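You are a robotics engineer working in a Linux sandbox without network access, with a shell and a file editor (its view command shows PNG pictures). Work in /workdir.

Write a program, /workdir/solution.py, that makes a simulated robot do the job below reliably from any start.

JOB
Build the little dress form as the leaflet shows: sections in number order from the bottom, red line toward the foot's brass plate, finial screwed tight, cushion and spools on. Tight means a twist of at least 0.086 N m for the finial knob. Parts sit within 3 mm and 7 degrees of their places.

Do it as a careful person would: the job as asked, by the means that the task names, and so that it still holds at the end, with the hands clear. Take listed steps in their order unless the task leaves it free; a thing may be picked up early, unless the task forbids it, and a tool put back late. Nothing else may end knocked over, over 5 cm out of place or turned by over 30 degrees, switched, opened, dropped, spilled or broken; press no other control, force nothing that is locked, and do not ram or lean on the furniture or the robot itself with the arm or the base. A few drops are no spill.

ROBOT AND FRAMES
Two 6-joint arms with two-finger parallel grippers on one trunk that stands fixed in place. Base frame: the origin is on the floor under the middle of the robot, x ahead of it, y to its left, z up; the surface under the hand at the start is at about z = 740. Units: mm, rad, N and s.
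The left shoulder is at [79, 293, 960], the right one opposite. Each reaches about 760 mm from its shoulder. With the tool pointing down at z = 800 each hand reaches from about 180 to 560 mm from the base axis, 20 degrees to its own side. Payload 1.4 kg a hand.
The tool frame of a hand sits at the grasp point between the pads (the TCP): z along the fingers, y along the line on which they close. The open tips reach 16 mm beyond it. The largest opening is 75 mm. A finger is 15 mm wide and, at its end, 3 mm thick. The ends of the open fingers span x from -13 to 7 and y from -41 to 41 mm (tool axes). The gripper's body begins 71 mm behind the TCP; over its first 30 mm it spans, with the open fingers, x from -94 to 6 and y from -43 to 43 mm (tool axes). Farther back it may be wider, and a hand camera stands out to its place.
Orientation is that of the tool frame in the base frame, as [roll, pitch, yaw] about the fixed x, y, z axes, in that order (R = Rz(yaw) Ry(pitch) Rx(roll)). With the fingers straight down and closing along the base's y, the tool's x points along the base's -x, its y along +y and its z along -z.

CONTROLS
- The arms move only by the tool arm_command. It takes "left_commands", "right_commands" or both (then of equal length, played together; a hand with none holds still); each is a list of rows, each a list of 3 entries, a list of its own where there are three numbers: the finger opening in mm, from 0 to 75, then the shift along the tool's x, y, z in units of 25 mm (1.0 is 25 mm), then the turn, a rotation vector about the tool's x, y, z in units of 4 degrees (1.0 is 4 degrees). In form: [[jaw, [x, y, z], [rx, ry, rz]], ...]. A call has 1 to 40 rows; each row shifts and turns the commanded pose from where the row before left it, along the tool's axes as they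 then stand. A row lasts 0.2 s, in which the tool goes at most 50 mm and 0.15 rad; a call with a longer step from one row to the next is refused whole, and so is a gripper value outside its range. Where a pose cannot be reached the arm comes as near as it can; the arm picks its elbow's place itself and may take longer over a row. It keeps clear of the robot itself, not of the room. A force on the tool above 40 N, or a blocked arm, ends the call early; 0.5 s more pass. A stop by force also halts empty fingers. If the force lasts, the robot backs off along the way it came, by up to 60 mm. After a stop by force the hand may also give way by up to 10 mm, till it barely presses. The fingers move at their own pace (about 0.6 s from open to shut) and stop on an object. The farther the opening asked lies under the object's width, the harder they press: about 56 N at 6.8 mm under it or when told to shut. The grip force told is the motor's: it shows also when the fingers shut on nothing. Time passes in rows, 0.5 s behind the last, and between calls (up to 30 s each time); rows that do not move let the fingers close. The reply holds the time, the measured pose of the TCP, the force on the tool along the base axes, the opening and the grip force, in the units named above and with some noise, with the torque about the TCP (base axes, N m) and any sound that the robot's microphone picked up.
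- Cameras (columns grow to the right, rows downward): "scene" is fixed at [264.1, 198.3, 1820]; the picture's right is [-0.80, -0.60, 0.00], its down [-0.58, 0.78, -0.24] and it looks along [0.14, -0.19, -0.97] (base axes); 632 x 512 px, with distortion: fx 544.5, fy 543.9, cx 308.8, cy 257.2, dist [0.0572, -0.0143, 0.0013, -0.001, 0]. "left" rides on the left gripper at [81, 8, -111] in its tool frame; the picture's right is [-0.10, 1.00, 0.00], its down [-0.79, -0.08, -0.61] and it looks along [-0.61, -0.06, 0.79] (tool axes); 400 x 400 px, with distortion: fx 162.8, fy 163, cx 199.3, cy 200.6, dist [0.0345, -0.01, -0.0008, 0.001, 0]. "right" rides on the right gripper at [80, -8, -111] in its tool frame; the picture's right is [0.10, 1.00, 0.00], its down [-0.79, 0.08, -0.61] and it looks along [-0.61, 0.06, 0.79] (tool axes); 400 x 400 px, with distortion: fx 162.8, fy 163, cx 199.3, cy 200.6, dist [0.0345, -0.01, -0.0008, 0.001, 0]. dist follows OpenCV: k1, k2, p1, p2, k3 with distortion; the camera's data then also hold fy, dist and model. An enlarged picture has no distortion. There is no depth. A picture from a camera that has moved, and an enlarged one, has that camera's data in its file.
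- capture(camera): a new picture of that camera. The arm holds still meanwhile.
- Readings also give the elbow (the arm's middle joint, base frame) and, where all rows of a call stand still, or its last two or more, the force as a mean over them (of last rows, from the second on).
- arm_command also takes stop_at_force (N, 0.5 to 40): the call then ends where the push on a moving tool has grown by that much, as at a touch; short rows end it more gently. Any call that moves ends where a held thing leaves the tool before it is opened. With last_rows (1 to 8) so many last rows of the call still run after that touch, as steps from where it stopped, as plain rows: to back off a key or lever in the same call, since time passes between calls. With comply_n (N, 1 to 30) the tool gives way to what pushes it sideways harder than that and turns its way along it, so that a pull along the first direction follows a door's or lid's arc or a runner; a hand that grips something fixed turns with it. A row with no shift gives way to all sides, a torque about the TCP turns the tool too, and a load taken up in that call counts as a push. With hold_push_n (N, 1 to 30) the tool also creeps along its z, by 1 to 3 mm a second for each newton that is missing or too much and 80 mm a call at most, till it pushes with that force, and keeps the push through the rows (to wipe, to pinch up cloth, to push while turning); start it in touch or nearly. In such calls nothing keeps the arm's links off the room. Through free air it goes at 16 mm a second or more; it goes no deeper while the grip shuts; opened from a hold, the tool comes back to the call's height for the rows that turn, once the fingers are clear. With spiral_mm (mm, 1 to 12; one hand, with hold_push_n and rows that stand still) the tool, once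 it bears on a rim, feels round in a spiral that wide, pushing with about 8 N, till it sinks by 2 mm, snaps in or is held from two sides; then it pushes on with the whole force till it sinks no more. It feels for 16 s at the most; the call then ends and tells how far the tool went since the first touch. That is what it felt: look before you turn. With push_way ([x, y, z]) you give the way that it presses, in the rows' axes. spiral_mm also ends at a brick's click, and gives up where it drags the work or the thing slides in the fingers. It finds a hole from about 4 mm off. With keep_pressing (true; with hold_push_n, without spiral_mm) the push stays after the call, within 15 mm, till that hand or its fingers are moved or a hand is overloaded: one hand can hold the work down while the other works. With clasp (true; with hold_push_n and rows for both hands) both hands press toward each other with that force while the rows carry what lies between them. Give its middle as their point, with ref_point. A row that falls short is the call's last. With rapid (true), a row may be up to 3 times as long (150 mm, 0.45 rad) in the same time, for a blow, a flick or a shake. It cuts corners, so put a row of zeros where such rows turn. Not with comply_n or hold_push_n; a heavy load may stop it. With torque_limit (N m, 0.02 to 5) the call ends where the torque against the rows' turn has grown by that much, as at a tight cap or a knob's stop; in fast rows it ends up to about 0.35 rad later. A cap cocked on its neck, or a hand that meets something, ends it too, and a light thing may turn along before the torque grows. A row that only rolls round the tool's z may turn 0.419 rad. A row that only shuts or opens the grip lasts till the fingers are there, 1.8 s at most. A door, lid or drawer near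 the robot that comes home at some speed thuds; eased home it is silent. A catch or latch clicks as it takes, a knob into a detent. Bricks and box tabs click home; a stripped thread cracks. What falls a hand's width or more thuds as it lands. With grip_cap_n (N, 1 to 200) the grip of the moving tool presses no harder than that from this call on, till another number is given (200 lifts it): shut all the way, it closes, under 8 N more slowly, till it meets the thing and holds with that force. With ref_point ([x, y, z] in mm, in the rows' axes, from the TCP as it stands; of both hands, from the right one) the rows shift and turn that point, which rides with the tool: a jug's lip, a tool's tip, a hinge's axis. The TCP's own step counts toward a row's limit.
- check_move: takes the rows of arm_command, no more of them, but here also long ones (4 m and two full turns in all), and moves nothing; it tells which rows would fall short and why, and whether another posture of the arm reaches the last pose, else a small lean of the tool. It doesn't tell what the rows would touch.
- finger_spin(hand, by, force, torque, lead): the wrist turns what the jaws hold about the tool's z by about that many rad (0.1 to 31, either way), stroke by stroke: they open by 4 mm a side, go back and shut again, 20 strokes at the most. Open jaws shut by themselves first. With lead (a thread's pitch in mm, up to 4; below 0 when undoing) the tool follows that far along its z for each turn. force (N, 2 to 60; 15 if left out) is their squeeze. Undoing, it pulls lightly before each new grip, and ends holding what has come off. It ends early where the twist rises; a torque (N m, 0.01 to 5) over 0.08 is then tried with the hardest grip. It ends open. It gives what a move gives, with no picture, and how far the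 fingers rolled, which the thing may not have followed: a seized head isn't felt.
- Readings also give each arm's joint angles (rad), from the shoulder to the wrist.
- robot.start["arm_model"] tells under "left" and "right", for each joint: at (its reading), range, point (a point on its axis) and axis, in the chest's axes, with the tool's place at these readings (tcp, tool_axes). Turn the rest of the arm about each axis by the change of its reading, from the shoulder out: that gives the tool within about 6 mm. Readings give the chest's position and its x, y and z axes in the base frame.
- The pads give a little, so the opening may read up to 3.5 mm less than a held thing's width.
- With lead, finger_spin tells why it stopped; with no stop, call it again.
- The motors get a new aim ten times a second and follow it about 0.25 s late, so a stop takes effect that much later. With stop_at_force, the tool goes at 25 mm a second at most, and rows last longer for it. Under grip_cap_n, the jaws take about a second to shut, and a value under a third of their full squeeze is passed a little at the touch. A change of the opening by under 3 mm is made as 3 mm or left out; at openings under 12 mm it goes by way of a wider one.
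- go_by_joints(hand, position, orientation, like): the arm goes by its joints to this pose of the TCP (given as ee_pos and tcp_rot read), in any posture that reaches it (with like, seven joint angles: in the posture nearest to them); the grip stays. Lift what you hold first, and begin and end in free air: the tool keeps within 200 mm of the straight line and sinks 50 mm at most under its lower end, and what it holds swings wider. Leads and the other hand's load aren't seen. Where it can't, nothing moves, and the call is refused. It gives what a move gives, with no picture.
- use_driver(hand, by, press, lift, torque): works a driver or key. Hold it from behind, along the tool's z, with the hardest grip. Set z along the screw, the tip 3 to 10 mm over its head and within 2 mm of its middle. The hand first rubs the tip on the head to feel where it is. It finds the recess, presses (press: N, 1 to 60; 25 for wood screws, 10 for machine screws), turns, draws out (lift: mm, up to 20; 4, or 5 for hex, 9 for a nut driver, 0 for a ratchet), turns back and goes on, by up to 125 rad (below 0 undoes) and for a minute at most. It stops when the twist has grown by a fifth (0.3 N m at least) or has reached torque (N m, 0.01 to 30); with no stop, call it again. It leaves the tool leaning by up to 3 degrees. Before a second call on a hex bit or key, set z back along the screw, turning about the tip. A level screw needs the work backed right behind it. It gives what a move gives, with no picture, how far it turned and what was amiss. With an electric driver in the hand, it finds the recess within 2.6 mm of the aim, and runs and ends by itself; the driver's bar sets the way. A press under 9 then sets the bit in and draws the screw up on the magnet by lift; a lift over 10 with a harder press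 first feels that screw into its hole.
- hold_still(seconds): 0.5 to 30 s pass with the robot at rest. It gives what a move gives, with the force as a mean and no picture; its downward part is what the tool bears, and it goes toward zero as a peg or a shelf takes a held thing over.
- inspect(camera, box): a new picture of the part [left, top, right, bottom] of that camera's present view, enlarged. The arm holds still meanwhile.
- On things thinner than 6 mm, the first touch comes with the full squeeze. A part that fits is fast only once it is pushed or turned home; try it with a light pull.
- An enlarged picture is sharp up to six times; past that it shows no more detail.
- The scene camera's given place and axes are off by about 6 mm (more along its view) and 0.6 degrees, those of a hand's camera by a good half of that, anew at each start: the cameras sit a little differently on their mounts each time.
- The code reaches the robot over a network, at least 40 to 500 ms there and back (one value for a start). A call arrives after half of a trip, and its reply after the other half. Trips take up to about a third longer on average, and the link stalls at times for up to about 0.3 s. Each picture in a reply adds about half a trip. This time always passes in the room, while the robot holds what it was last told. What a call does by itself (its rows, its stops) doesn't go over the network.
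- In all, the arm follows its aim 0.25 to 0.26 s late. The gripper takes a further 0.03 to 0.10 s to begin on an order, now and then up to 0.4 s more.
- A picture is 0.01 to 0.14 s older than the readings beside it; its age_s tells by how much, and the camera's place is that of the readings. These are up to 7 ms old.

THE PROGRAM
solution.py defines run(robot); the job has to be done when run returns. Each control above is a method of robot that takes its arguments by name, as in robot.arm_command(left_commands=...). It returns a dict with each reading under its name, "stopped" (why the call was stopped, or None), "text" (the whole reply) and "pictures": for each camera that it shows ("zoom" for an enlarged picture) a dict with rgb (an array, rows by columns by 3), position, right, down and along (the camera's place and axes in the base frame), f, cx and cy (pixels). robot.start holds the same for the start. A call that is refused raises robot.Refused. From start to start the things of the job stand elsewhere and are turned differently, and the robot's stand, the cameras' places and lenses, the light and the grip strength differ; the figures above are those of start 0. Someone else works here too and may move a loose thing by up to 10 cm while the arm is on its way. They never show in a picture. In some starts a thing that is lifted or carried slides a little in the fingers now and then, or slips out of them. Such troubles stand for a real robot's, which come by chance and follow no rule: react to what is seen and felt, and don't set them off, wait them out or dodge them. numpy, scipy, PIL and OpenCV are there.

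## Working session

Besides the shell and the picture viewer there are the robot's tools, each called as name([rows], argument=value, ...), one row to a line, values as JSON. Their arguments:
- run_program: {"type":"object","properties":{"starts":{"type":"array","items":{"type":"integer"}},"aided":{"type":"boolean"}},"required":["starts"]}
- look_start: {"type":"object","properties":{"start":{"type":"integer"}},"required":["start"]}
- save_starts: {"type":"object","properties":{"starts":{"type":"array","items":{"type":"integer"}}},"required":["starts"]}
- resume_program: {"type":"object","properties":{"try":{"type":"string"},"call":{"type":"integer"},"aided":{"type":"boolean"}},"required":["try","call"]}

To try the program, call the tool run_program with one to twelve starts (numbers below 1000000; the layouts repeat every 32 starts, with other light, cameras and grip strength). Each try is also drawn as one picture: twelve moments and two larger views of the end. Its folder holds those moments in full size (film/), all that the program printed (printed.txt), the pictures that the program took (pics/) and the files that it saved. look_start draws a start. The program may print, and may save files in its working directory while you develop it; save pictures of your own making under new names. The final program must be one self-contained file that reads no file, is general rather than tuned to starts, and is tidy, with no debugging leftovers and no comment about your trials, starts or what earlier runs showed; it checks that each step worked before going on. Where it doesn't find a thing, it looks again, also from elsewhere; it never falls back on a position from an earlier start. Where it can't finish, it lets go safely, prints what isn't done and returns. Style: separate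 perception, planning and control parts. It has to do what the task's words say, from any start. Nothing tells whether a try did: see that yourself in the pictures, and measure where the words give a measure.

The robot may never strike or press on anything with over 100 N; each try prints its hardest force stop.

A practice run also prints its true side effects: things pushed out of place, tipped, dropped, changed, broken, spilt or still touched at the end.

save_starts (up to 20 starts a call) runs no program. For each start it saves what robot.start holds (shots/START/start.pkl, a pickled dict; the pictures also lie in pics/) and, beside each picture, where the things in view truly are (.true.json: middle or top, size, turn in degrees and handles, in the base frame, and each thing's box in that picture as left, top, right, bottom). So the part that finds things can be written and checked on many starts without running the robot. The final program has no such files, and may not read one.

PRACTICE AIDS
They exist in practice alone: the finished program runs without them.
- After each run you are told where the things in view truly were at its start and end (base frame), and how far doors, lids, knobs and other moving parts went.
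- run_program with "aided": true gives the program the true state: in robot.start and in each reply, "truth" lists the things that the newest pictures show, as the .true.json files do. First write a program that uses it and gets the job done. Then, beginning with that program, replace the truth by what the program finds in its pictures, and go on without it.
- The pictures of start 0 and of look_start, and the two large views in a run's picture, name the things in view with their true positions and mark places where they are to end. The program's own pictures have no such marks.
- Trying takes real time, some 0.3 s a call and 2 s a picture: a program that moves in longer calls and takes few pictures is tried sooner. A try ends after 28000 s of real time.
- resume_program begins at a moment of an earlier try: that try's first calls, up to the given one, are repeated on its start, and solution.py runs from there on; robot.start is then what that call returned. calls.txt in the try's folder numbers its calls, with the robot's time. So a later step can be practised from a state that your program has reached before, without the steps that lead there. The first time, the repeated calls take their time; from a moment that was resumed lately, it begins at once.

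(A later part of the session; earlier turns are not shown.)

```bash
cd /workdir && cat src/f_planning.py
```

```text
from e_eyes import *

# ======================================================================================================
# Planning
# ======================================================================================================

# Each part in the leaflet's order: its place on the foot, and how far above that it starts to engage.
PLACES = {"foot": (shift(0, 0, 0), 0.0), "blue spool": (shift(-PIN, 0, 12), 34.4), "cushion": (shift(0, 0, 12), 20.0),
          "yellow spool": (shift(PIN, 0, 12), 34.4), "pole": (shift(0, 0, 14), 18.0),
          "hem board": (shift(0, 0, 94), 12.7),
          **{name: (shift(0, 0, 112 + SECTION * i), PEG) for i, name in enumerate(SECTIONS + ["shoulder"])},
          "neck": (shift(0, 0, 280), 25.8), "finial": (shift(0, 0, 298), 7.8)}
ORDER = list(PLACES)
TILTS = (0.1, 0.25, 0.38, 0.48, 0.58, 0.68, 0.76, 0.82, 0.87, 0.92, 0.97, 1.03, 1.1)
AZIMUTHS = np.arange(24) * math.tau / 24
HOVER, FELT_FRICTION = 45.0, 1.25
# The middle of a wrist camera's housing, and how far that stands out sideways and downward.
CAMERA_BODY, CAMERA_RADIUS, CAMERA_DEPTH = (0, 0, -6), 21.0, 17.0

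Grasp = collections.namedtuple("Grasp", "hand width opening cost")
Move = collections.namedtuple("Move", "name way side grasp target cost")
Strokes = collections.namedtuple("Strokes", "side grasp first last")


def holds_of(name, firm):
    """Where a part can be pinched: x, height of the fingertips, directions (None: any) and a cost."""
    lengthwise, square_on = [0, math.pi], list(np.arange(4) * math.pi / 2)
    pegs = [(x, SHAPES[name].height - PEG + 1.2, None, 5 - r / 2) for x, r in PEGS]
    best, others = {
        "foot": ((0, 14.5, square_on, 0), []),
        "pole": ((0, 82.2, square_on, 1), [(0, 58, None, 0)]),
        "blue spool": ((0, 12, None, 0), [(0, 18, None, 0.5), (0, 24, None, 1.5)]),
        "yellow spool": ((0, 12, None, 0), [(0, 18, None, 0.5), (0, 24, None, 1.5)]),
        "cushion": ((0, 3, None, 0), [(0, 7, None, 1.5)]),
        "neck": ((0, 3, None, 0), [(0, 7, None, 0.5), (0, 11, None, 1.5)]),
        "finial": ((0, 2.8, None, 0), [(0, 14, None, 0.5)]),
        "hem board": ((0, 4, lengthwise, 0), pegs),
        "shoulder": ((0, 24, None, 0), [(0, 30, None, 1), (0, 37, None, 2)]),
    }.get(name, ((0, 3, lengthwise, 0), pegs))
    return [best] if firm else [best, *others]


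@functools.lru_cache(None)
def grasps_of(name, firm):
    """Hand poses in the frame of an upright part. Firm ones are good for building with, and for lifting the foot."""
    grasps, skin = [], SHAPES[name].skin
    for x, height, azimuths, cost in holds_of(name, firm):
        within = skin[(skin[:, 2] > height - 0.5) & (skin[:, 2] < height + 16)]
        if x or name == "foot":
            within = within[norm(within[:, :2] - [x, 0], axis=1) < 15]
        if name == "foot":
            within = np.pad(square(10), ((0, 0), (0, 1)))
        for azimuth in AZIMUTHS if azimuths is None else azimuths:
            across = (within - [x, 0, 0]) @ rz(azimuth)[:, 1]
            width, middle = np.ptp(across), (across.min() + across.max()) / 2
            shorts = [0.0] if firm or width < 25 or name == "pole" else [0.0, 0.12 * width, 0.22 * width]
            for tilt, short in itertools.product(TILTS[:4] if firm and name == "foot" else TILTS, shorts):
                if width < WIDEST - 7 and (not short or tilt > 0.7):
                    c, s = math.cos(tilt), math.sin(tilt)
                    offset = [-10 * s - c - short, middle, height + TIP * c + FINGER_FRONT * s]
                    grasps.append(Grasp(tool([x, 0, 0] + rz(azimuth) @ offset, azimuth, tilt), width,
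                                        min(width + 20, WIDEST), cost + 20 * short / width + 2 * abs(tilt - 0.4)))
    return [grasp for grasp in grasps if headroom(grasp.hand, grasp.opening, low=True) > 3]


def grasps_when_fallen(name, T):
    """Hand poses with level fingers, in the frame of a part that lies at a pose."""
    centre, grasps = carry(T, SHAPES[name].centre), []
    points = carry(T, SHAPES[name].skin) - centre
    axis = T[:3, 2] if abs(T[2, 2]) < 0.85 else T[:3, 0]
    for azimuth in math.atan2(axis[1], axis[0]) + AZIMUTHS[::2 if name in ROUND and T[2, 2] < -0.85 else 6]:
        along, across, _ = (points @ rz(azimuth)).T
        for x in np.ptp(along) * np.array([0, -0.2, 0.2]):
            within = across[abs(along - x) < 10]
            width, middle = np.ptp(within), (within.min() + within.max()) / 2
            for tilt, height in itertools.product((-0.7, -0.6, -0.45, -0.2, 0.1, 0.4, 0.6, 0.75, 0.88), (0, 4)):
                hand = tool(centre + rz(azimuth) @ [x, middle, height], azimuth, tilt) @ shift(-1, 0, -9)
                if width < WIDEST - 7 and headroom(shift(0, 0, -TABLE) @ hand, width + 20, low=True) > 3:
                    grasps.append(Grasp(inv(T) @ hand, width, min(width + 20, WIDEST), abs(x) / 12 + height / 4))
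    return grasps


def presses_of(name):
    """Poses of a shut hand, rolled on its side, with a fingertip just over the top of a low part."""
    top = {"cushion": 20.0, "neck": 18.0, "hem board": 18.0, **dict.fromkeys(SECTIONS, SECTION)}.get(name)
    depths = [21] if name == "cushion" else [5, 10]
    ways = itertools.product(AZIMUTHS, depths, (0, 6, -6, 11, -11), (0.9, 1.0, 1.1, 1.2), (1.57, -1.57))
    return [Grasp(tool(rz(azimuth) @ [depth, aside, top + 3.2], azimuth, tilt) @ pose(rz(roll), -UP * TIP),
                  0.0, 0.0, 5 + 3 * tilt + abs(aside) / 8)
            for azimuth, depth, aside, tilt, roll in ways if top and abs(aside) < SHAPES[name].radius / 2.5]


def stays_flat(name, hand, step):
    """Whether a part that a fingertip draws by a step, in the part's frame, slides rather than tips over."""
    vertices, tip = SHAPES[name].vertices, carry(hand, UP * TIP)
    sole = cv2.convexHull(vertices[vertices[:, 2] < 0.5, :2].astype(np.float32))
    return cv2.pointPolygonTest(sole, (tip + FELT_FRICTION * tip[2] * step / norm(step))[:2].tolist(), False) > 0


def headroom(T, gap, low):
    """How far a hand, at one or many poses, stays above the plane z = 0. With low, the fingertips may touch it."""
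    corners = [(x, y * (gap / 2 + w), z, 1) for x, w, z in ((7, 3, TIP), (-4.5, 3, TIP), (-94, 23, -53), (12, 23, -58))
               for y in (-1, 1)] + [MOUNT[side] @ [*CAMERA_BODY, 1] for side in SIDES]
    return (T[..., 2, :] @ np.array(corners).T + ([30 * low] * 4 + [0] * 4 + [-CAMERA_DEPTH] * 2)).min(-1)


def box_distance(*beyond):
    """Distance to a box, from how far points lie beyond it along each axis."""
    beyond = np.array(beyond)
    return np.sqrt((np.maximum(beyond, 0) ** 2).sum(0)) + np.minimum(beyond.max(0), 0)


def rod_distance(points, a, b, radius):
    share = np.clip((points - a) @ (b - a) / ((b - a) @ (b - a)), 0, 1)
    return norm(points - a - share[:, None] * (b - a), axis=1) - radius


def finger_distance(points, gap):
    """Distance from points in the tool's frame to the fingers."""
    x, y, z = points.T
    levels, *faces = np.array(FINGER).T
    back, inner, outer = (np.interp(z, levels, face) for face in faces)
    y = abs(y) - gap / 2
    return box_distance(np.maximum(x - FINGER_FRONT, 0.74 * (back - x)), np.maximum(inner - y, y - outer),
                        np.maximum(z - TIP, levels[0] - z))


def body_distance(points, side, gap):
    """Distance from points in the tool's frame to the palm, the motor and the camera."""
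    x, y, z = points.T
    palm = box_distance(abs(x + 42) - 52, abs(y) - max(45, gap / 2 + 24), abs(z + 80) - 22)
    motor = rod_distance(points, np.array([-44, 0, -101.0]), -HAND, 36)
    camera = carry(MOUNT[side], CAMERA_BODY)
    stalk = rod_distance(points, np.array([-20, 0, -135.0]), camera, 9)
    return np.min([palm, motor, stalk, norm(points - camera, axis=1) - CAMERA_RADIUS], 0)


def own_body():
    """Points on the bench that the arms stand on, and on their columns."""
    across = np.arange(-520, 520, 9)
    bench = [(163, y, z) for y in across for z in range(760, 857, 9)] + [(x, y, 857) for y in across for x in range(64, 164, 9)]
    return np.vstack([bench] + [np.pad(disc(60), ((0, 0), (0, 1))) + shoulder + UP * z
                                for shoulder in SHOULDER.values() for z in range(-100, 50, 12)])


class Room:
    """The things to keep clear of, as points."""

    def __init__(self, belief, fixtures, things):
        self.belief = belief
        self.points = np.vstack([fixtures] + [carry(T, SHAPES[name].skin) for name, T in things])
        self.tall = self.points[self.points[:, 2] > TABLE + 70][::3]

    def clearance(self, side, q, gap, load=None, low=False):
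        """The least distance from an arm and its load (name, pose in the hand) to anything.

        With low, the fingertips and the load may come down to the table.
        """
        T = self.belief.hand(side, q)
        offsets = self.points - carry(T, [0, 0, -70])
        points = carry(inv(T), self.points[np.einsum("ij,ij->i", offsets, offsets) < 190 ** 2])
        least = [60.0, headroom(shift(0, 0, -TABLE) @ T, gap, low)]
        if len(points):
            least += [finger_distance(points, gap).min(), body_distance(points, side, gap).min() - 3]
        if load and not low:
            shape = SHAPES[load[0]]
            least.append(carry(T @ load[1], shape.vertices)[:, 2].min() - TABLE)
            if len(points):
                x, y, z = carry(inv(load[1]), points).T
                a, b, c = np.maximum(shape.high, -shape.low)
                rim = (np.hypot(x / a, y / b) - 1.05) * b
                least.append(box_distance(rim, np.maximum(z - c, -z)).min())
        if len(self.tall):
            _, _, elbow, wrist, knuckle, _ = chain(side, q)[1]
            least += [rod_distance(self.tall, a, b, 48).min() for a, b in ((elbow, wrist), (wrist, knuckle))]
        return min(least)

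    def reaches(self, side, T, gap, rise):
        """The clearance on the way straight down to a tool pose from a height; below zero if out of reach."""
        least = 60.0
        for height in (0, rise, rise / 2):
            q, margin = self.belief.readings_for(side, shift(0, 0, height) @ T)
            if margin < 0.03:
                return -1.0
            least = min(least, self.clearance(side, q, gap, low=True), 4 + 60 * margin)
            if least < 0:
                break
        return least

    def route(self, side, start, goal, gap, load=None):
        """Joint postures that lead from start to goal clear of everything, or None.

        The shortest way through a web of postures is checked leg by leg, and a blocked leg is taken out of the web.
        """
        random = np.random.default_rng(0)
        for wanted, strays in ((24, 0), (12, 20), (5, 40)):
            nodes = [start, goal] + [posture(side, bearing, 250, 1000, 0, 0.3) for bearing in (-0.5, 0.0, 0.5)]
            for end in (start, goal):
                T = forward(side, end)
                inward = (SHOULDER[side] - T[:3, 3]) * [1, 1, 0]
                steps = [inward * pull + UP * rise for pull in (0, 0.15, 0.35) for rise in (0, 35, 90, 160, 250)][1:]
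                steps += list(random.normal(size=(strays, 3)) * 35 + 0.08 * inward + UP * 35)
                nodes += [q for q, margin in (joints(side, shift(*step) @ T) for step in steps) if margin > 0.05]
            room = np.array([self.clearance(side, q, gap, load) for q in nodes])
            marks = np.array([carry(forward(side, q), [(0, 0, 0), (80, 0, -110), (-90, 0, -60)]) for q in nodes])
            lengths = norm(marks[:, None] - marks[None], axis=3).max(2)
            usable = (room > wanted) | (np.arange(len(nodes)) < 2)
            web = (lengths + 15) * np.outer(usable, usable)

            @functools.lru_cache(None)
            def free(a, b):
                shares = np.linspace(0, 1, int(lengths[a, b] / (6 + wanted / 2)) + 3)[1:-1]
                return all(self.clearance(side, nodes[a] + share * (nodes[b] - nodes[a]), gap, load)
                           >= min(wanted, room[a] - 2 + 0.15 * share * lengths[a, b],
                                  room[b] - 2 + 0.15 * (1 - share) * lengths[a, b])
                           for share in shares[np.argsort(abs(shares - 0.5))])

            while (onward := dijkstra(web, indices=1, return_predecessors=True)[1])[0] >= 0:
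                way = [0]
                while way[-1] != 1:
                    way.append(onward[way[-1]])
                blocked = next(((a, b) for a, b in zip(way, way[1:]) if not free(a, b)), None)
                if blocked is None:
                    return [nodes[i] for i in way[1:]]
                web[blocked], web[blocked[::-1]] = 0, 0
        return None


def posture(side, bearing, distance, height, turn, tilt):
    """Joints for a hand at a bearing and distance from its shoulder; the right arm mirrors the left."""
    sign = SIDES[side]
    position = SHOULDER[side] * [1, 1, 0] + rz(sign * bearing) @ [distance, 0, height]
    return joints(side, tool(position, sign * (bearing + turn), tilt))[0]


def crowding(clearance):
    """What it costs to work with little room."""
    return 12 / clearance if clearance > 3 else math.inf


class Planner:
    """Chooses the site for the form, and which hand takes a part how and where to."""

    def __init__(self, belief, top, fixtures):
        self.belief, self.fixtures = belief, np.vstack([fixtures, own_body()])
        self.free = cv2.distanceTransform(top.astype(np.uint8), cv2.DIST_L2, 5) * CELL
        sites = [standing(x, y, -math.pi / 2) for x in (345, 330, 360) for y in (0, -25, 25, -50, 50)]
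        rim = np.pad(oval(100, 70), ((0, 0), (0, 1)))
        self.site = max(sites, key=lambda T: min(self.elbow_room(carry(T, rim)).min(), 20))

    def elbow_room(self, points):
        """How far points of the table are from its edges and from things that aren't parts."""
        cells = np.round((points[..., :2] - [MAP_X[0], MAP_Y[0]]) / CELL).astype(int)
        cells = np.clip(cells, 0, np.array(self.free.shape) - 1)
        return self.free[cells[..., 0], cells[..., 1]]

    def room(self, *left_out, ghosts=()):
        """The room as believed, with ghosts of parts where they are to end."""
        things = [(name, T) for name, T in self.belief.poses.items()
                  if name not in left_out and name not in self.belief.holder]
        return Room(self.belief, self.fixtures, things + [(name, self.site @ PLACES[name][0]) for name in ghosts])

    def in_the_way(self, name):
        """Whether a part lies where the foot is to stand or where the hands work round it."""
        x, y, _ = carry(inv(self.site) @ self.belief.where(name), SHAPES[name].vertices).T
        return np.hypot(x / 112, y / 85).min() < (1.6 if name == "pole" else 1)

    def neighbours(self, name):
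        """The parts that lie near a part or near the hand's way to it, nearest first."""
        now = self.belief.where(name)[:3, 3]
        inward = min(((shoulder - now) * [1, 1, 0] for shoulder in SHOULDER.values()), key=norm)
        gaps = {other: rod_distance(T[None, :3, 3], now, now + inward * 90 / norm(inward), SHAPES[other].radius)[0]
                for other, T in self.belief.poses.items() if other != name}
        return sorted((other for other in gaps if gaps[other] < SHAPES[name].radius + 45), key=gaps.get)

    def places_on_form(self, name):
        """The poses, all alike, in which a part may end."""
        if name == "foot":
            return [(standing(*self.site[:2, 3], -math.pi / 2), 0.0), (standing(*self.site[:2, 3], math.pi / 2), 8.0)]
        turns = 24 if name in ROUND else 4 if name == "pole" else 1
        return [(self.site @ PLACES[name][0] @ pose(rz(math.tau * k / turns)), 0.0) for k in range(turns)]

    def places_inward(self, name, side):
        """Poses nearer to a shoulder to which a part can be slid without meeting anything."""
        shape, now = SHAPES[name], self.belief.where(name)
        inward = (SHOULDER[side] - now[:3, 3]) * [1, 1, 0]
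        others, places = cKDTree(self.room(name).points[:, :2]), []
        for length, swing in itertools.product((90, 60, 35), (0, 0.35, -0.35, 0.7, -0.7, 1.0, -1.0)):
            step = rz(swing) @ inward * length / norm(inward)
            swept = np.vstack([carry(now, shape.vertices) + step * share for share in np.linspace(0.2, 1, 9)])
            if norm(inward) > 540 and others.query(swept[:, :2])[0].min() > 10 and self.elbow_room(swept).min() > 5:
                places.append((shift(*step) @ now, abs(swing) + 60 / length))
        return places

    def places_on_table(self, name, side, away_from=None):
        """Free spots near a part, and turns there, from which it is easily taken for building."""
        shape, now = SHAPES[name], self.belief.where(name)
        spots = MAP_POINTS[::8, ::8].reshape(-1, 3)
        away = spots - SHOULDER[side]
        distance, bearing = norm(away[:, :2], axis=1), np.arctan2(away[:, 1], away[:, 0])
        others = self.room(name, ghosts=["foot"]).points
        others = cKDTree(others[others[:, 2] < TABLE + 60, :2])
        space = np.minimum(others.query(spots[:, :2], distance_upper_bound=200)[0], self.elbow_room(spots)) - shape.radius
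        costs = (norm(spots - now[:3, 3], axis=1) / 250 + 45 / np.clip(space, 1, 60) + abs(distance - 380) / 200
                 + np.maximum(260 - norm(spots - self.site[:3, 3], axis=1), 0) / 25)
        if away_from:
            costs[norm(spots - self.belief.where(away_from)[:3, 3], axis=1) < 230] = math.inf
        costs[(space < 18) | (distance < 230) | (distance > 540) | (abs(bearing) > 0.8)] = math.inf
        building = SIDES[side] * math.pi / 2 + heading(self.site)
        places = []
        for _ in range(10):
            best = costs.argmin()
            if costs[best] == math.inf:
                break
            for turn in np.arange(-9, 9) * math.pi / 9:
                awkward = 0 if name in ROUND or name == "pole" else min(abs(turn) ** 3 / 3, 4)
                places.append((standing(*spots[best, :2], bearing[best] + turn - building), costs[best] + awkward))
            costs[norm(spots - spots[best], axis=1) < 50] = math.inf
        return places

    def places_leaning(self, name, side):
        """Ways to put down a part that isn't upright; best are those from which it drops onto its underside."""
        shape, up = SHAPES[name], self.belief.where(name)[2, :3]
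        now, rests = lean(self.belief.where(name)), []
        for azimuth in math.atan2(up[1], up[0]) + AZIMUTHS[::2 if now > 2.6 else 24]:
            for slant in (0.0, 0.25, 0.5, 0.75, 1.0, 1.15, 1.3, 1.5, 1.75, now):
                rest = shape.resting(ry(-slant) @ rz(-azimuth))
                corners = carry(rest, shape.vertices)
                rights = not slant or carry(rest, shape.centre)[0] > corners[corners[:, 2].argmin(), 0] + 2
                rests.append((rest, 5 * slant if rights else 14 + 3 * abs(slant - 1.4) + 10 * (slant > now - 1)))
        return [(spot @ rest, 0.3 * cost + extra)
                for spot, cost in self.places_on_table(name, side)[:36] for rest, extra in rests]

    def choices(self, name, way, side, away_from):
        """The grasps, and the targets with their costs, for a way of moving a part."""
        if way == "fit":
            return grasps_of(name, True), self.places_on_form(name)
        if self.belief.fallen(name):
            return grasps_when_fallen(name, self.belief.where(name)), self.places_leaning(name, side) * (way == "lift")
        if way == "slide":
            return grasps_of(name, False) if name == "foot" else presses_of(name), self.places_inward(name, side)
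        return grasps_of(name, False), [] if name == "foot" else self.places_on_table(name, side, away_from)

    def best_end(self, name, side, hand, width, fitting, targets, room, budget):
        """The cheapest of some targets for a part with a hand at a pose in its frame, and its cost."""
        rise = PLACES[name][1] + 14 if fitting and name != "foot" else 25
        ends, best = [], None
        heights = headroom(shift(0, 0, -TABLE) @ np.array([target for target, _ in targets]) @ hand, width + 12, True)
        for (target, cost), height in zip(targets, heights):
            if height < 3 or cost > budget or len(ends) > 40:
                continue
            q, margin = joints(side, shift(0, 0, rise) @ target @ hand)
            if fitting and name == "finial":
                margin = min(margin, joints(side, target @ pose(rz(-1.2), UP * rise) @ hand)[1])
            if margin > 0.02:
                tight = joints(side, shift(0, 0, rise + 25) @ target @ hand)[1] < 0.05
                ends.append((cost + 0.15 * q[5] ** 2 + 0.3 / (margin + 0.1) + 1.5 * tight, target))
        for cost, target in sorted(ends, key=lambda end: end[0])[:12]:
            if cost + 0.2 > budget:
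                break
            cost += crowding(room.reaches(side, target @ hand, width + 12, rise))
            if cost < budget:
                best, budget = target, cost
        return best, budget

    def plan(self, name, way, ghosts=(), shunned=(), away_from=None):
        """The best move to "fit" a part, or to "lift" or "slide" it to a handier spot; None if there is none."""
        now, skin = self.belief.where(name), SHAPES[name].skin
        room, best, best_cost = self.room(name, ghosts=ghosts), None, math.inf
        below = [ghost for ghost in ghosts if ORDER.index(ghost) < ORDER.index(name)]
        goal_room = self.room(name, ghosts=below) if way == "fit" else room
        for side in SIDES:
            grasps, targets = self.choices(name, way, side, away_from)
            targets, options = sorted(targets, key=lambda target: target[1]), []
            for grasp in grasps if targets else []:
                q, margin = joints(side, shift(*(SHOULDER[side] - now[:3, 3]) * [0.02, 0.02, 0]) @ now @ grasp.hand)
                if margin > 0:
                    again = sum(side == other.side and norm(grasp.hand[:3, :3] - other.grasp.hand[:3, :3]) < 0.3
                                for other in shunned)
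                    options.append((grasp.cost + 0.15 * q[5] ** 2 + 0.2 / (margin + 0.1) + 2 * again, grasp))
            for cost, grasp in sorted(options, key=lambda option: option[0]):
                if cost + targets[0][1] + 0.6 > best_cost:
                    break
                points = carry(inv(grasp.hand), skin)
                if min(finger_distance(points, grasp.opening).min() - 0.5,
                       body_distance(points, side, grasp.opening).min() - 5) < 0:
                    continue
                overreach = max(STRETCHED - 0.25 - self.belief.readings_for(side, now @ grasp.hand)[0][2], 0)
                if overreach and way == "fit":
                    continue
                cost += 30 * overreach + crowding(room.reaches(side, now @ grasp.hand, grasp.opening, HOVER))
                ends = [end for end in targets
                        if way != "slide" or stays_flat(name, grasp.hand, (inv(now) @ end[0])[:3, 3])]
                if ends and cost + ends[0][1] < best_cost:
                    target, extra = self.best_end(name, side, grasp.hand, grasp.width, way == "fit", ends,
                                                  goal_room, best_cost - cost)
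                    if target is not None:
                        best, best_cost = Move(name, way, side, grasp, target, cost + extra), cost + extra
        note("plan", name, way, best and best.side, best_cost, best and math.acos(-(now @ best.grasp.hand)[2, 2]), best and lean(best.target))
        return best

    def spot_for_load(self, name, side, gap):
        """Where on the table to put a part as it now sits in a hand; None if nowhere."""
        targets = sorted(self.places_on_table(name, side) + self.places_leaning(name, side), key=lambda end: end[1])
        hand = inv(self.belief.poses[name])
        return self.best_end(name, side, hand, gap, False, targets, self.room(), math.inf)[0] if targets else None

    def plan_strokes(self, side):
        """A grasp of the finial on the form, and the azimuths from and to which a hand can turn it."""
        centre = self.belief.where("finial")[:3, 3]
        bearing = math.atan2(*(centre - SHOULDER[side])[1::-1])
        options = []
        for grasp in grasps_of("finial", True):
            if abs(heading(grasp.hand @ pose(DOWN))) < 1e-3:
                poses = {swing: [pose(rz(bearing + sign * swing), centre + UP * rise) @ grasp.hand
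                                 for sign in (1, 0, -1) for rise in (-6, 10)] for swing in (0.85, 0.7, 0.55, 0.4)}
                options += [(grasp.cost - 4 * swing, swing, grasp) for swing in poses
                            if all(self.belief.readings_for(side, T)[1] > 0.1 for T in poses[swing])]
        if not options:
            return None
        _, swing, grasp = min(options, key=lambda option: option[0])
        return Strokes(side, grasp, bearing + swing, bearing - swing)
```

```bash
cd /workdir && cat src/g_control.py src/h_handling.py
```

```text
from f_planning import *

# ======================================================================================================
# Control
# ======================================================================================================

# How far each joint trails its command, by friction, once it has moved.
FRICTION = np.array([0.0045, 0.014, 0.007, 0.007, 0.0075, 0.0065])
# A swing of the joints that overcomes their friction and hardly shifts the tool.
SWING = np.array([0.005, 0.0135, -0.0105, 0.008, 0.008, 0.0065])
# What the command must add to the joints for the sag of an empty arm.
BIAS = np.array([0.0, -0.004, -0.001, -0.001, 0.0, 0.0])
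# How hard the joints hold against a load, in N mm for each rad.
STIFFNESS = np.array([85e3, 85e3, 85e3, 10e3, 10e3, 10e3])
# An arm that trails its command by much more than this counts as blocked.
MOST_LAG = 80.0


def paced(side, path, speed):
    """Postures, one to a row, along a chain of postures: easing in and out, at up to a speed in mm/s."""
    fine = np.vstack([np.linspace(a, b, 12, endpoint=False) for a, b in zip(path, path[1:])] + [path[-1]])
    poses = [forward(side, q) for q in fine]
    steps = np.array([twist(inv(A) @ B) for A, B in zip(poses, poses[1:])])
    lengths = np.max([norm(steps[:, :3], axis=1), 330 * norm(steps[:, 3:], axis=1),
                      280 * abs(np.diff(fine, axis=0)).max(1)], 0)
    way = np.concatenate([[0], np.cumsum(lengths + 1e-6)])
    ramp = 2 + int(speed / 80)
    count = int(way[-1] / (0.2 * speed)) + ramp
    pace = np.minimum((np.minimum(np.arange(count), np.arange(count)[::-1]) + 1) / ramp, 1)
    marks = np.cumsum(pace) / pace.sum() * way[-1]
    return list(np.column_stack([np.interp(marks, way, angles) for angles in fine.T]))


class Arm:
    """Moves one arm along joint paths and keeps the belief up with its readings."""

    def __init__(self, robot, belief, side):
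        self.robot, self.belief, self.side = robot, belief, side
        self.jaw, self.camera_offsets, self.bias, self.weight = WIDEST, [], BIAS, 0.0
        self.aim = self.read_joints(robot.start)
        self.take(robot.start)

    def read_joints(self, reply):
        q = np.delete(reply[f"{self.side}_joint angles"], 2) - np.array([0, 0, 1, 1, 1, 0]) * math.pi / 2
        return q * [-1, 1, 1, 1, -1, -1] if self.side == "left" else q

    def take(self, reply):
        self.q, self.gap = self.read_joints(reply), reply[f"{self.side}_finger_gap"]
        self.force, self.torque = (np.array(reply[f"{self.side}_{what}"]) for what in ("force", "torque"))
        self.stopped, self.fresh = reply["stopped"], True
        if f"{self.side} hand out of reach" in reply["text"]:
            self.stopped = "a pose is out of reach"
        if self.stopped:
            self.aim = self.q
        self.belief.read(self.side, self.q, self.aim - self.command(self.q), self.weight)

    def read_camera(self, camera):
        """A picture's camera pose is a finer reading than the joints', but for a fixed offset."""
        T = camera @ inv(MOUNT[self.side])
        if self.fresh:
            self.camera_offsets.append(T[:3, 3] - forward(self.side, self.q)[:3, 3])
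        T[:3, 3] -= np.mean(self.camera_offsets, 0)
        self.q, self.fresh = joints(self.side, T)[0], False
        self.belief.read(self.side, self.q, self.aim - self.command(self.q), self.weight)

    def command(self, q, push=0.0):
        """The aim at which the arm rests at joint readings, bearing its load and pressing down with a force."""
        T, points, axes = chain(self.side, q)
        levers = np.cross(axes, T[:3, 3] - points)
        give = (self.weight - push) * levers[:, 2] / STIFFNESS
        return q + self.bias + give * MOST_LAG / max(norm(give @ levers), MOST_LAG)

    def order(self, control, aim, **arguments):
        try:
            reply = control(**arguments)
        except self.robot.Refused as refusal:
            raise Setback(str(refusal)) from refusal
        self.aim = aim
        self.take(reply)

    def jump(self, q):
        """Goes by joints through free air; afterwards the robot's command is known exactly."""
        T = forward(self.side, q)
        self.order(self.robot.go_by_joints, q, hand=self.side, position=T[:3, 3].tolist(),
                   orientation=Rotation.from_matrix(T[:3, :3]).as_euler("xyz").tolist())

    def play(self, aims, **options):
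        """Plays one row for each aim."""
        for first in range(0, len(aims), 40):
            chunk = aims[first:first + 40]
            poses = [forward(self.side, q) for q in [self.aim, *chunk]]
            steps = [twist(inv(A) @ B) for A, B in zip(poses, poses[1:])]
            rows = [[float(self.jaw), (step[:3] / 25).tolist(), (step[3:] / math.radians(4)).tolist()]
                    for step in steps]
            self.order(self.robot.arm_command, chunk[-1], **{f"{self.side}_commands": rows}, **options)
            if self.stopped:
                raise Setback(self.stopped)

    def follow(self, postures, speed=200.0):
        """Goes through postures and comes to rest in the last."""
        self.bias = BIAS
        aims = [self.command(q) for q in postures]
        aims[-1] += np.sign(postures[-1] - [self.q, *postures][-2]) * FRICTION
        self.play(paced(self.side, [self.aim, *aims], speed) + [aims[-1]] * 2)
        self.jump(aims[-1])

    def line(self, T):
        """Joint readings along the straight way to a true tool pose."""
        now = self.belief.hand(self.side)
        count = int(norm(T[:3, 3] - now[:3, 3]) / 15) + 1
        path = [self.belief.readings_for(self.side, blend(now, T, (k + 1) / count)) for k in range(count)]
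        if path[-1][1] < 0:
            raise Setback("a pose is out of reach")
        return [q for q, _ in path]

    def glide(self, T, speed=60.0):
        """Takes the tool straight to a true pose, leading each joint by its friction or by the lead that it has."""
        path = self.line(T)
        way = np.clip((path[-1] - self.q) / 0.004, -1, 1)
        lead = way * np.clip(np.sign(way) * (self.aim - self.command(self.q)), FRICTION, 1.7 * FRICTION)
        self.play(paced(self.side, [self.aim, *(self.command(q) + lead for q in path)], speed))

    def trace(self, poses, speed=150.0, **options):
        """Takes the tool through true poses, leading each joint by its friction in the way that it then moves."""
        path = paced(self.side, [self.q] + [self.belief.readings_for(self.side, T)[0] for T in poses], speed)
        leads = np.clip(np.diff([self.q, *path], axis=0) / 0.002, -1, 1) * FRICTION
        self.play([self.command(q) + lead for q, lead in zip(path, leads)], **options)

    def miss(self, T):
        """How far the tool is short of a pose."""
        return T[:3, 3] - self.belief.hand(self.side)[:3, 3]

    def ease(self, T, speed=60.0):
        """Goes straight to a pose and swings out there, which leaves the joints free of their friction."""
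        path = self.line(T)
        aims = [self.command(q) for q in path]
        approach = paced(self.side, [self.aim, *aims], speed) if norm(self.miss(T)) > 4 else []
        swings = [aims[-1] + size * (-1) ** k * SWING for k, size in enumerate(np.linspace(1.9, 0.5, 8))]
        self.play(approach + [aim for aim in swings for _ in range(2)] + aims[-1:])
        self.bias = self.bias + 0.5 * np.clip(path[-1] - self.q, -0.03, 0.03)

    def settle(self, T, across, along, tries=3):
        """Eases to a pose till it is met sideways and in height."""
        for _ in range(tries):
            self.ease(T)
            miss = self.miss(T)
            note("settle", miss)
            if norm(miss[:2]) < across and abs(miss[2]) < along:
                break

    def hoist(self, T, weight):
        """Lifts a heavy load to a pose, and corrects the guess of its weight by how far the arm sags."""
        for share in (0.35, 0.7):
            self.weight = share * weight
            self.glide(self.belief.hand(self.side))
        self.weight = weight
        for _ in range(4):
            self.glide(T)
            note("hoist", self.weight, self.miss(T), self.force)
            if abs(self.miss(T)[2]) < 9:
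                break
            self.weight = float(np.clip(self.weight + self.miss(T)[2] / 5, 0, 15))

    def wiggle(self, poses, push):
        """Goes through poses with swinging joints, which keeps friction away, and at the last presses down."""
        path = [self.belief.readings_for(self.side, T)[0] for T in poses]
        aims = [self.command(q) for q in path] + [self.command(path[-1], push * min(k / 5, 1)) for k in range(8)]
        sizes = [1.9] * (len(aims) - 2) + [1.1, 0.0]
        self.play([aim + size * (-1) ** k * SWING for k, (aim, size) in enumerate(zip(aims, sizes)) for _ in range(2)])

    def relax(self):
        """Stays in place, neither pressing nor bearing anything."""
        self.weight, self.bias = 0.0, BIAS if self.weight else self.bias
        self.glide(self.belief.hand(self.side))

    def shut(self, force):
        self.jaw = 0.0
        self.play([self.aim] * 3, grip_cap_n=force)

    def open(self, jaw):
        self.jaw = min(jaw, WIDEST)
        self.pause()

    def pause(self):
        self.play([self.aim] * 3)

    def steady(self):
        """A stretched arm swings on after a move; waits till it is still."""
        for _ in range(8 if self.fresh and self.q[2] < STRETCHED else 0):
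            before = self.q
            self.pause()
            if abs(self.q - before).max() < 0.003:
                break
from g_control import *

# ======================================================================================================
# Skills: getting about, taking parts and putting them down
# ======================================================================================================

# Lookouts of the left arm, mirrored for the right: bearing and distance from the shoulder, height, turn, tilt.
LOOKOUTS = [(0.0, 310, 1000, 0.0, 0.05), (0.35, 400, 980, -0.9, 0.25), (0.3, 260, 990, -1.5, 0.05),
            (0.75, 270, 990, -0.3, 0.0), (0.35, 470, 980, 0.3, 0.3), (0.0, 450, 1000, 0.0, 0.3),
            (-0.25, 470, 940, 1.1, 0.35), (-0.6, 480, 990, 0.45, 0.42), (-0.8, 340, 980, -0.6, 0.1),
            (-0.8, 400, 950, -0.75, 0.4)]
PARKED = (0.6, 230, 1000, 0.0, 0.2)
# How far a part may shift and turn in the fingers.
IN_HAND = np.array([1.2, 0.7, 1.2, 0.03, 0.04, 0.02])
# The same for a part on the form, between two looks.
ON_FORM = np.array([0.7, 0.7, 0.3, 0.006, 0.006, 0.01])
# Grips: one that leaves the cushion round, one that doesn't roll a part with slanting sides, and the hardest.
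SOFT_SQUEEZE, SQUEEZE, FULL_GRIP = 6.0, 16.0, 200.0
FOOT_WEIGHT = 11.5


class Handling:
    """Works with one arm at a time, while the other is parked."""

    def __init__(self, robot):
        self.belief = Belief()
        self.arms = {side: Arm(robot, self.belief, side) for side in SIDES}
        self.eyes = {side: Eye(robot, self.belief, arm) for side, arm in self.arms.items()}
        self.planner, self.busy, self.built = None, None, []

    def load(self, side):
        return next((name for name, holder in self.belief.holder.items() if holder == side), None)

    def bulk(self, side):
        """The opening of a hand, and its load with the pose in it."""
        arm, name = self.arms[side], self.load(side)
        return max(arm.gap, arm.jaw), name and (name, self.belief.poses[name])

    def clearance(self, side, q):
        return self.planner.room().clearance(side, q, *self.bulk(side))

    def route(self, side, q):
        return self.planner.room().route(side, self.arms[side].q, q, *self.bulk(side))

    def travel(self, side, q):
        """Takes an arm through the room to a posture, after parking the other."""
        if self.busy not in (None, side):
            self.park()
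        self.busy, route = side, self.route(side, q)
        if route is None:
            raise Setback("there is no free way")
        self.arms[side].follow(route, 140 if self.load(side) else 200)

    def park(self):
        if self.busy:
            self.travel(self.busy, posture(self.busy, *PARKED))
            self.busy = None

    def hover(self, side, T, *heights):
        """Travels to the first of some heights above a tool pose that is in reach."""
        for height in heights:
            q, margin = self.belief.readings_for(side, shift(0, 0, height) @ T)
            if margin > 0.03:
                return self.travel(side, q)
        raise Setback("a pose is out of reach")

    def rise(self, side, height):
        """Lifts a hand straight up as far as it reaches, or else up and back."""
        now = self.belief.hand(side)
        for way, share in itertools.product((UP, 0.6 * (UP - now[:3, 2])), (1, 0.7, 0.45)):
            T = shift(*way * share * height) @ now
            if self.belief.readings_for(side, T)[1] > 0.02:
                return self.arms[side].glide(T)

    def survey(self):
        """Goes round all lookouts, high above the table: finds the parts, charts the rest, calibrates the arms."""
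        for side, arm in self.arms.items():
            arm.jump(posture(side, *PARKED))
        for side, arm in self.arms.items():
            for number, lookout in enumerate(LOOKOUTS):
                arm.follow([posture(side, *lookout)])
                if number < 2:
                    self.eyes[side].check_fingers()
                self.eyes[side].sweep()
            arm.follow([posture(side, *PARKED)])
        self.planner = Planner(self.belief, *chart_table(self.eyes.values(), self.belief))

    def look_round(self, side, *fixed):
        """Checks the loose parts in sight. What was built goes along when the foot is moved."""
        self.eyes[side].sweep([*fixed, *self.built[1:]])
        for name in self.built[1:]:
            if "foot" not in self.belief.poses:
                self.belief.forget(name)
            elif name not in self.belief.poses:
                self.belief.put_on(name, "foot", self.belief.where("foot") @ PLACES[name][0], ON_FORM * 2)

    def search(self):
        """Goes round the lookouts till no part is missing."""
        for eye in self.eyes.values():
            eye.tried.clear()
        for side in sorted(SIDES, key=lambda side: side != self.busy):
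            postures, self.arms[side].jaw = [posture(side, *lookout) for lookout in LOOKOUTS], WIDEST
            while postures:
                q = postures.pop(np.argmin([norm(q - self.arms[side].q) for q in postures]))
                if self.clearance(side, q) > 20 and self.route(side, q):
                    self.travel(side, q)
                    self.look_round(side)
                    if len(self.belief.poses) == len(SHAPES):
                        return
        raise Setback("can't find: " + ", ".join(name for name in ORDER if name not in self.belief.poses))

    def approach(self, move):
        """Brings the open hand over a part and makes sure of it and of its neighbours."""
        name, side = move.name, move.side
        self.arms[side].jaw = move.grasp.opening
        self.hover(side, self.belief.where(name) @ move.grasp.hand, HOVER + 15, HOVER, 25)
        if not self.eyes[side].confirm(name, IN_HAND if self.belief.on_foot(name) else on_table(1.5, 0.04)):
            self.belief.forget(name)
            raise Setback(f"the {name} isn't where it was")
        self.look_round(side, name)

    def grip(self, move):
        """Brings the fingers round a part, by sight, and closes them."""
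        name, side, grasp = move.name, move.side, move.grasp
        arm, eye, belief = self.arms[side], self.eyes[side], self.belief
        T = belief.where(name) @ grasp.hand
        if self.planner.room(name).reaches(side, T, grasp.opening, HOVER) < 1.5:
            raise Setback(f"there is no room to take the {name}")
        arm.settle(shift(0, 0, 22) @ T, 2.0, 4.0, 2)
        arm.glide(T)
        if not eye.confirm(name, on_table(0.7, 0.015)):
            raise Setback(f"the {name} isn't between the fingers")
        T = belief.where(name) @ grasp.hand
        note("at", arm.miss(T))
        for correct in (arm.glide, arm.glide, arm.ease, arm.glide):
            if norm(arm.miss(T) / [2.5, 2.5, 1.6]) > 1:
                correct(T)
                note("again", correct.__name__, arm.miss(T))
        held = inv(T) @ shift(*arm.miss(T)) @ belief.where(name)
        held[1, 3] = inv(grasp.hand)[1, 3]
        arm.shut(SOFT_SQUEEZE if name == "cushion" else SQUEEZE if grasp.width > 24 else FULL_GRIP)
        note("gripped", name, "gap", arm.gap, "width", grasp.width, "force", arm.force, "moved", arm.miss(T))
        if not 0.85 * grasp.width - 2 < arm.gap < 1.05 * grasp.width + 2.5:
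            raise Setback(f"the fingers didn't close on the {name}")
        belief.put(name, held, IN_HAND, side)

    def pick(self, move):
        name, side = move.name, move.side
        self.grip(move)
        if name == "foot":
            self.arms[side].hoist(shift(0, 0, 27) @ self.belief.hand(side), FOOT_WEIGHT)
        else:
            self.rise(side, 22 + self.belief.on_foot(name) * PLACES[name][1])
        self.check_load(side)
        note("lifted", name, "gap", self.arms[side].gap, "force", self.arms[side].force, "moved", twist(move.grasp.hand @ self.belief.poses[name]) * [1, 1, 1, 57, 57, 57])

    def slide(self, move):
        """Draws a part that lies too far out over the felt: the foot half lifted, others under a fingertip."""
        name, side, grasp = move.name, move.side, move.grasp
        arm, T = self.arms[side], self.belief.where(name) @ grasp.hand
        if grasp.width:
            self.grip(move)
        else:
            arm.settle(shift(0, 0, 14) @ T, 2.0, 3.0)
            arm.glide(T, 25)
            self.belief.put(name, inv(grasp.hand), IN_HAND, side)
        arm.weight = FOOT_WEIGHT / 2 if grasp.width else -2.5
        arm.glide(T, 25)
        arm.glide(move.target @ grasp.hand, 35)
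        note("slid", arm.miss(move.target @ grasp.hand), arm.force)
        self.release(side)

    def check_load(self, side):
        name = self.load(side)
        if self.arms[side].gap < 1.5 or not self.eyes[side].confirm(name, IN_HAND):
            raise Setback(f"the {name} isn't in the hand as it should be")

    def hand_for(self, name, target):
        """The tool pose that gives a held part a pose; a round part keeps its present turn."""
        if name in ROUND:
            target = target @ pose(rz(heading(inv(target) @ self.belief.where(name))))
        return target @ inv(self.belief.poses[name])

    def let_go(self, side):
        arm = self.arms[side]
        if arm.weight:
            arm.relax()
        if arm.gap > 1.5:
            arm.open(arm.gap + 14)

    def set_down(self, side, target):
        arm, belief, name = self.arms[side], self.belief, self.load(side)
        self.hover(side, target @ inv(belief.poses[name]), 25, 15)
        self.look_round(side)
        self.check_load(side)
        T = self.hand_for(name, target)
        if self.planner.room().reaches(side, T, arm.gap + 12, 15) < 1.5:
            raise Setback(f"there is no room to put the {name} down")
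        arm.settle(shift(0, 0, 12) @ T, 4.0, 2.5, 3)
        for depth in (1.5, 3.5, 6.0):
            arm.glide(shift(0, 0, -depth) @ T, 30)
            if arm.miss(T)[2] > -1.0:
                break
        note("down", arm.miss(T), arm.force)
        self.release(side)

    def release(self, side):
        """Leaves a held part on the table, and sees how it has come to rest."""
        belief, name = self.belief, self.load(side)
        now = belief.where(name)
        self.let_go(side)
        belief.put(name, standing(*now[:2, 3], heading(now)), on_table(1, 0.02))
        self.rise(side, HOVER)
        if lean(now) > 0.15 or not self.eyes[side].confirm(name, on_table(2, 0.04)):
            belief.forget(name)
            self.look_round(side)

    def lose(self, name):
        self.belief.forget(name)

    def recover(self):
        """After a setback: gets the working hand clear and empty, and looks afresh."""
        side = self.busy
        if side is None:
            return
        arm, name = self.arms[side], self.load(side)
        arm.pause()
        if name and arm.gap < 1.5:
            note("DROPPED", name)
            self.lose(name)
            name = None
        if name is None and arm.jaw == 0:
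            self.let_go(side)
        if self.clearance(side, arm.q) < 40:
            self.rise(side, HOVER)
        self.look_round(side)
        if name is None:
            return
        self.eyes[side].confirm(name, IN_HAND * 2)
        target = self.planner.spot_for_load(name, side, arm.gap)
        if target is None:
            return self.unload(side)
        self.set_down(side, target)

    def unload(self, side):
        """The last resort: lowers a load straight down till it all but touches something, and lets go."""
        now = self.belief.hand(side)
        poses = [shift(0, 0, -depth) @ now for depth in range(0, 400, 2)]
        free = list(itertools.takewhile(lambda T: self.belief.readings_for(side, T)[1] > 0.01
                                        and self.clearance(side, self.belief.readings_for(side, T)[0]) > 1, poses))
        if free:
            self.arms[side].glide(free[-1], 40)
        self.let_go(side)
        self.belief.forget(self.load(side))
        self.rise(side, HOVER)
```

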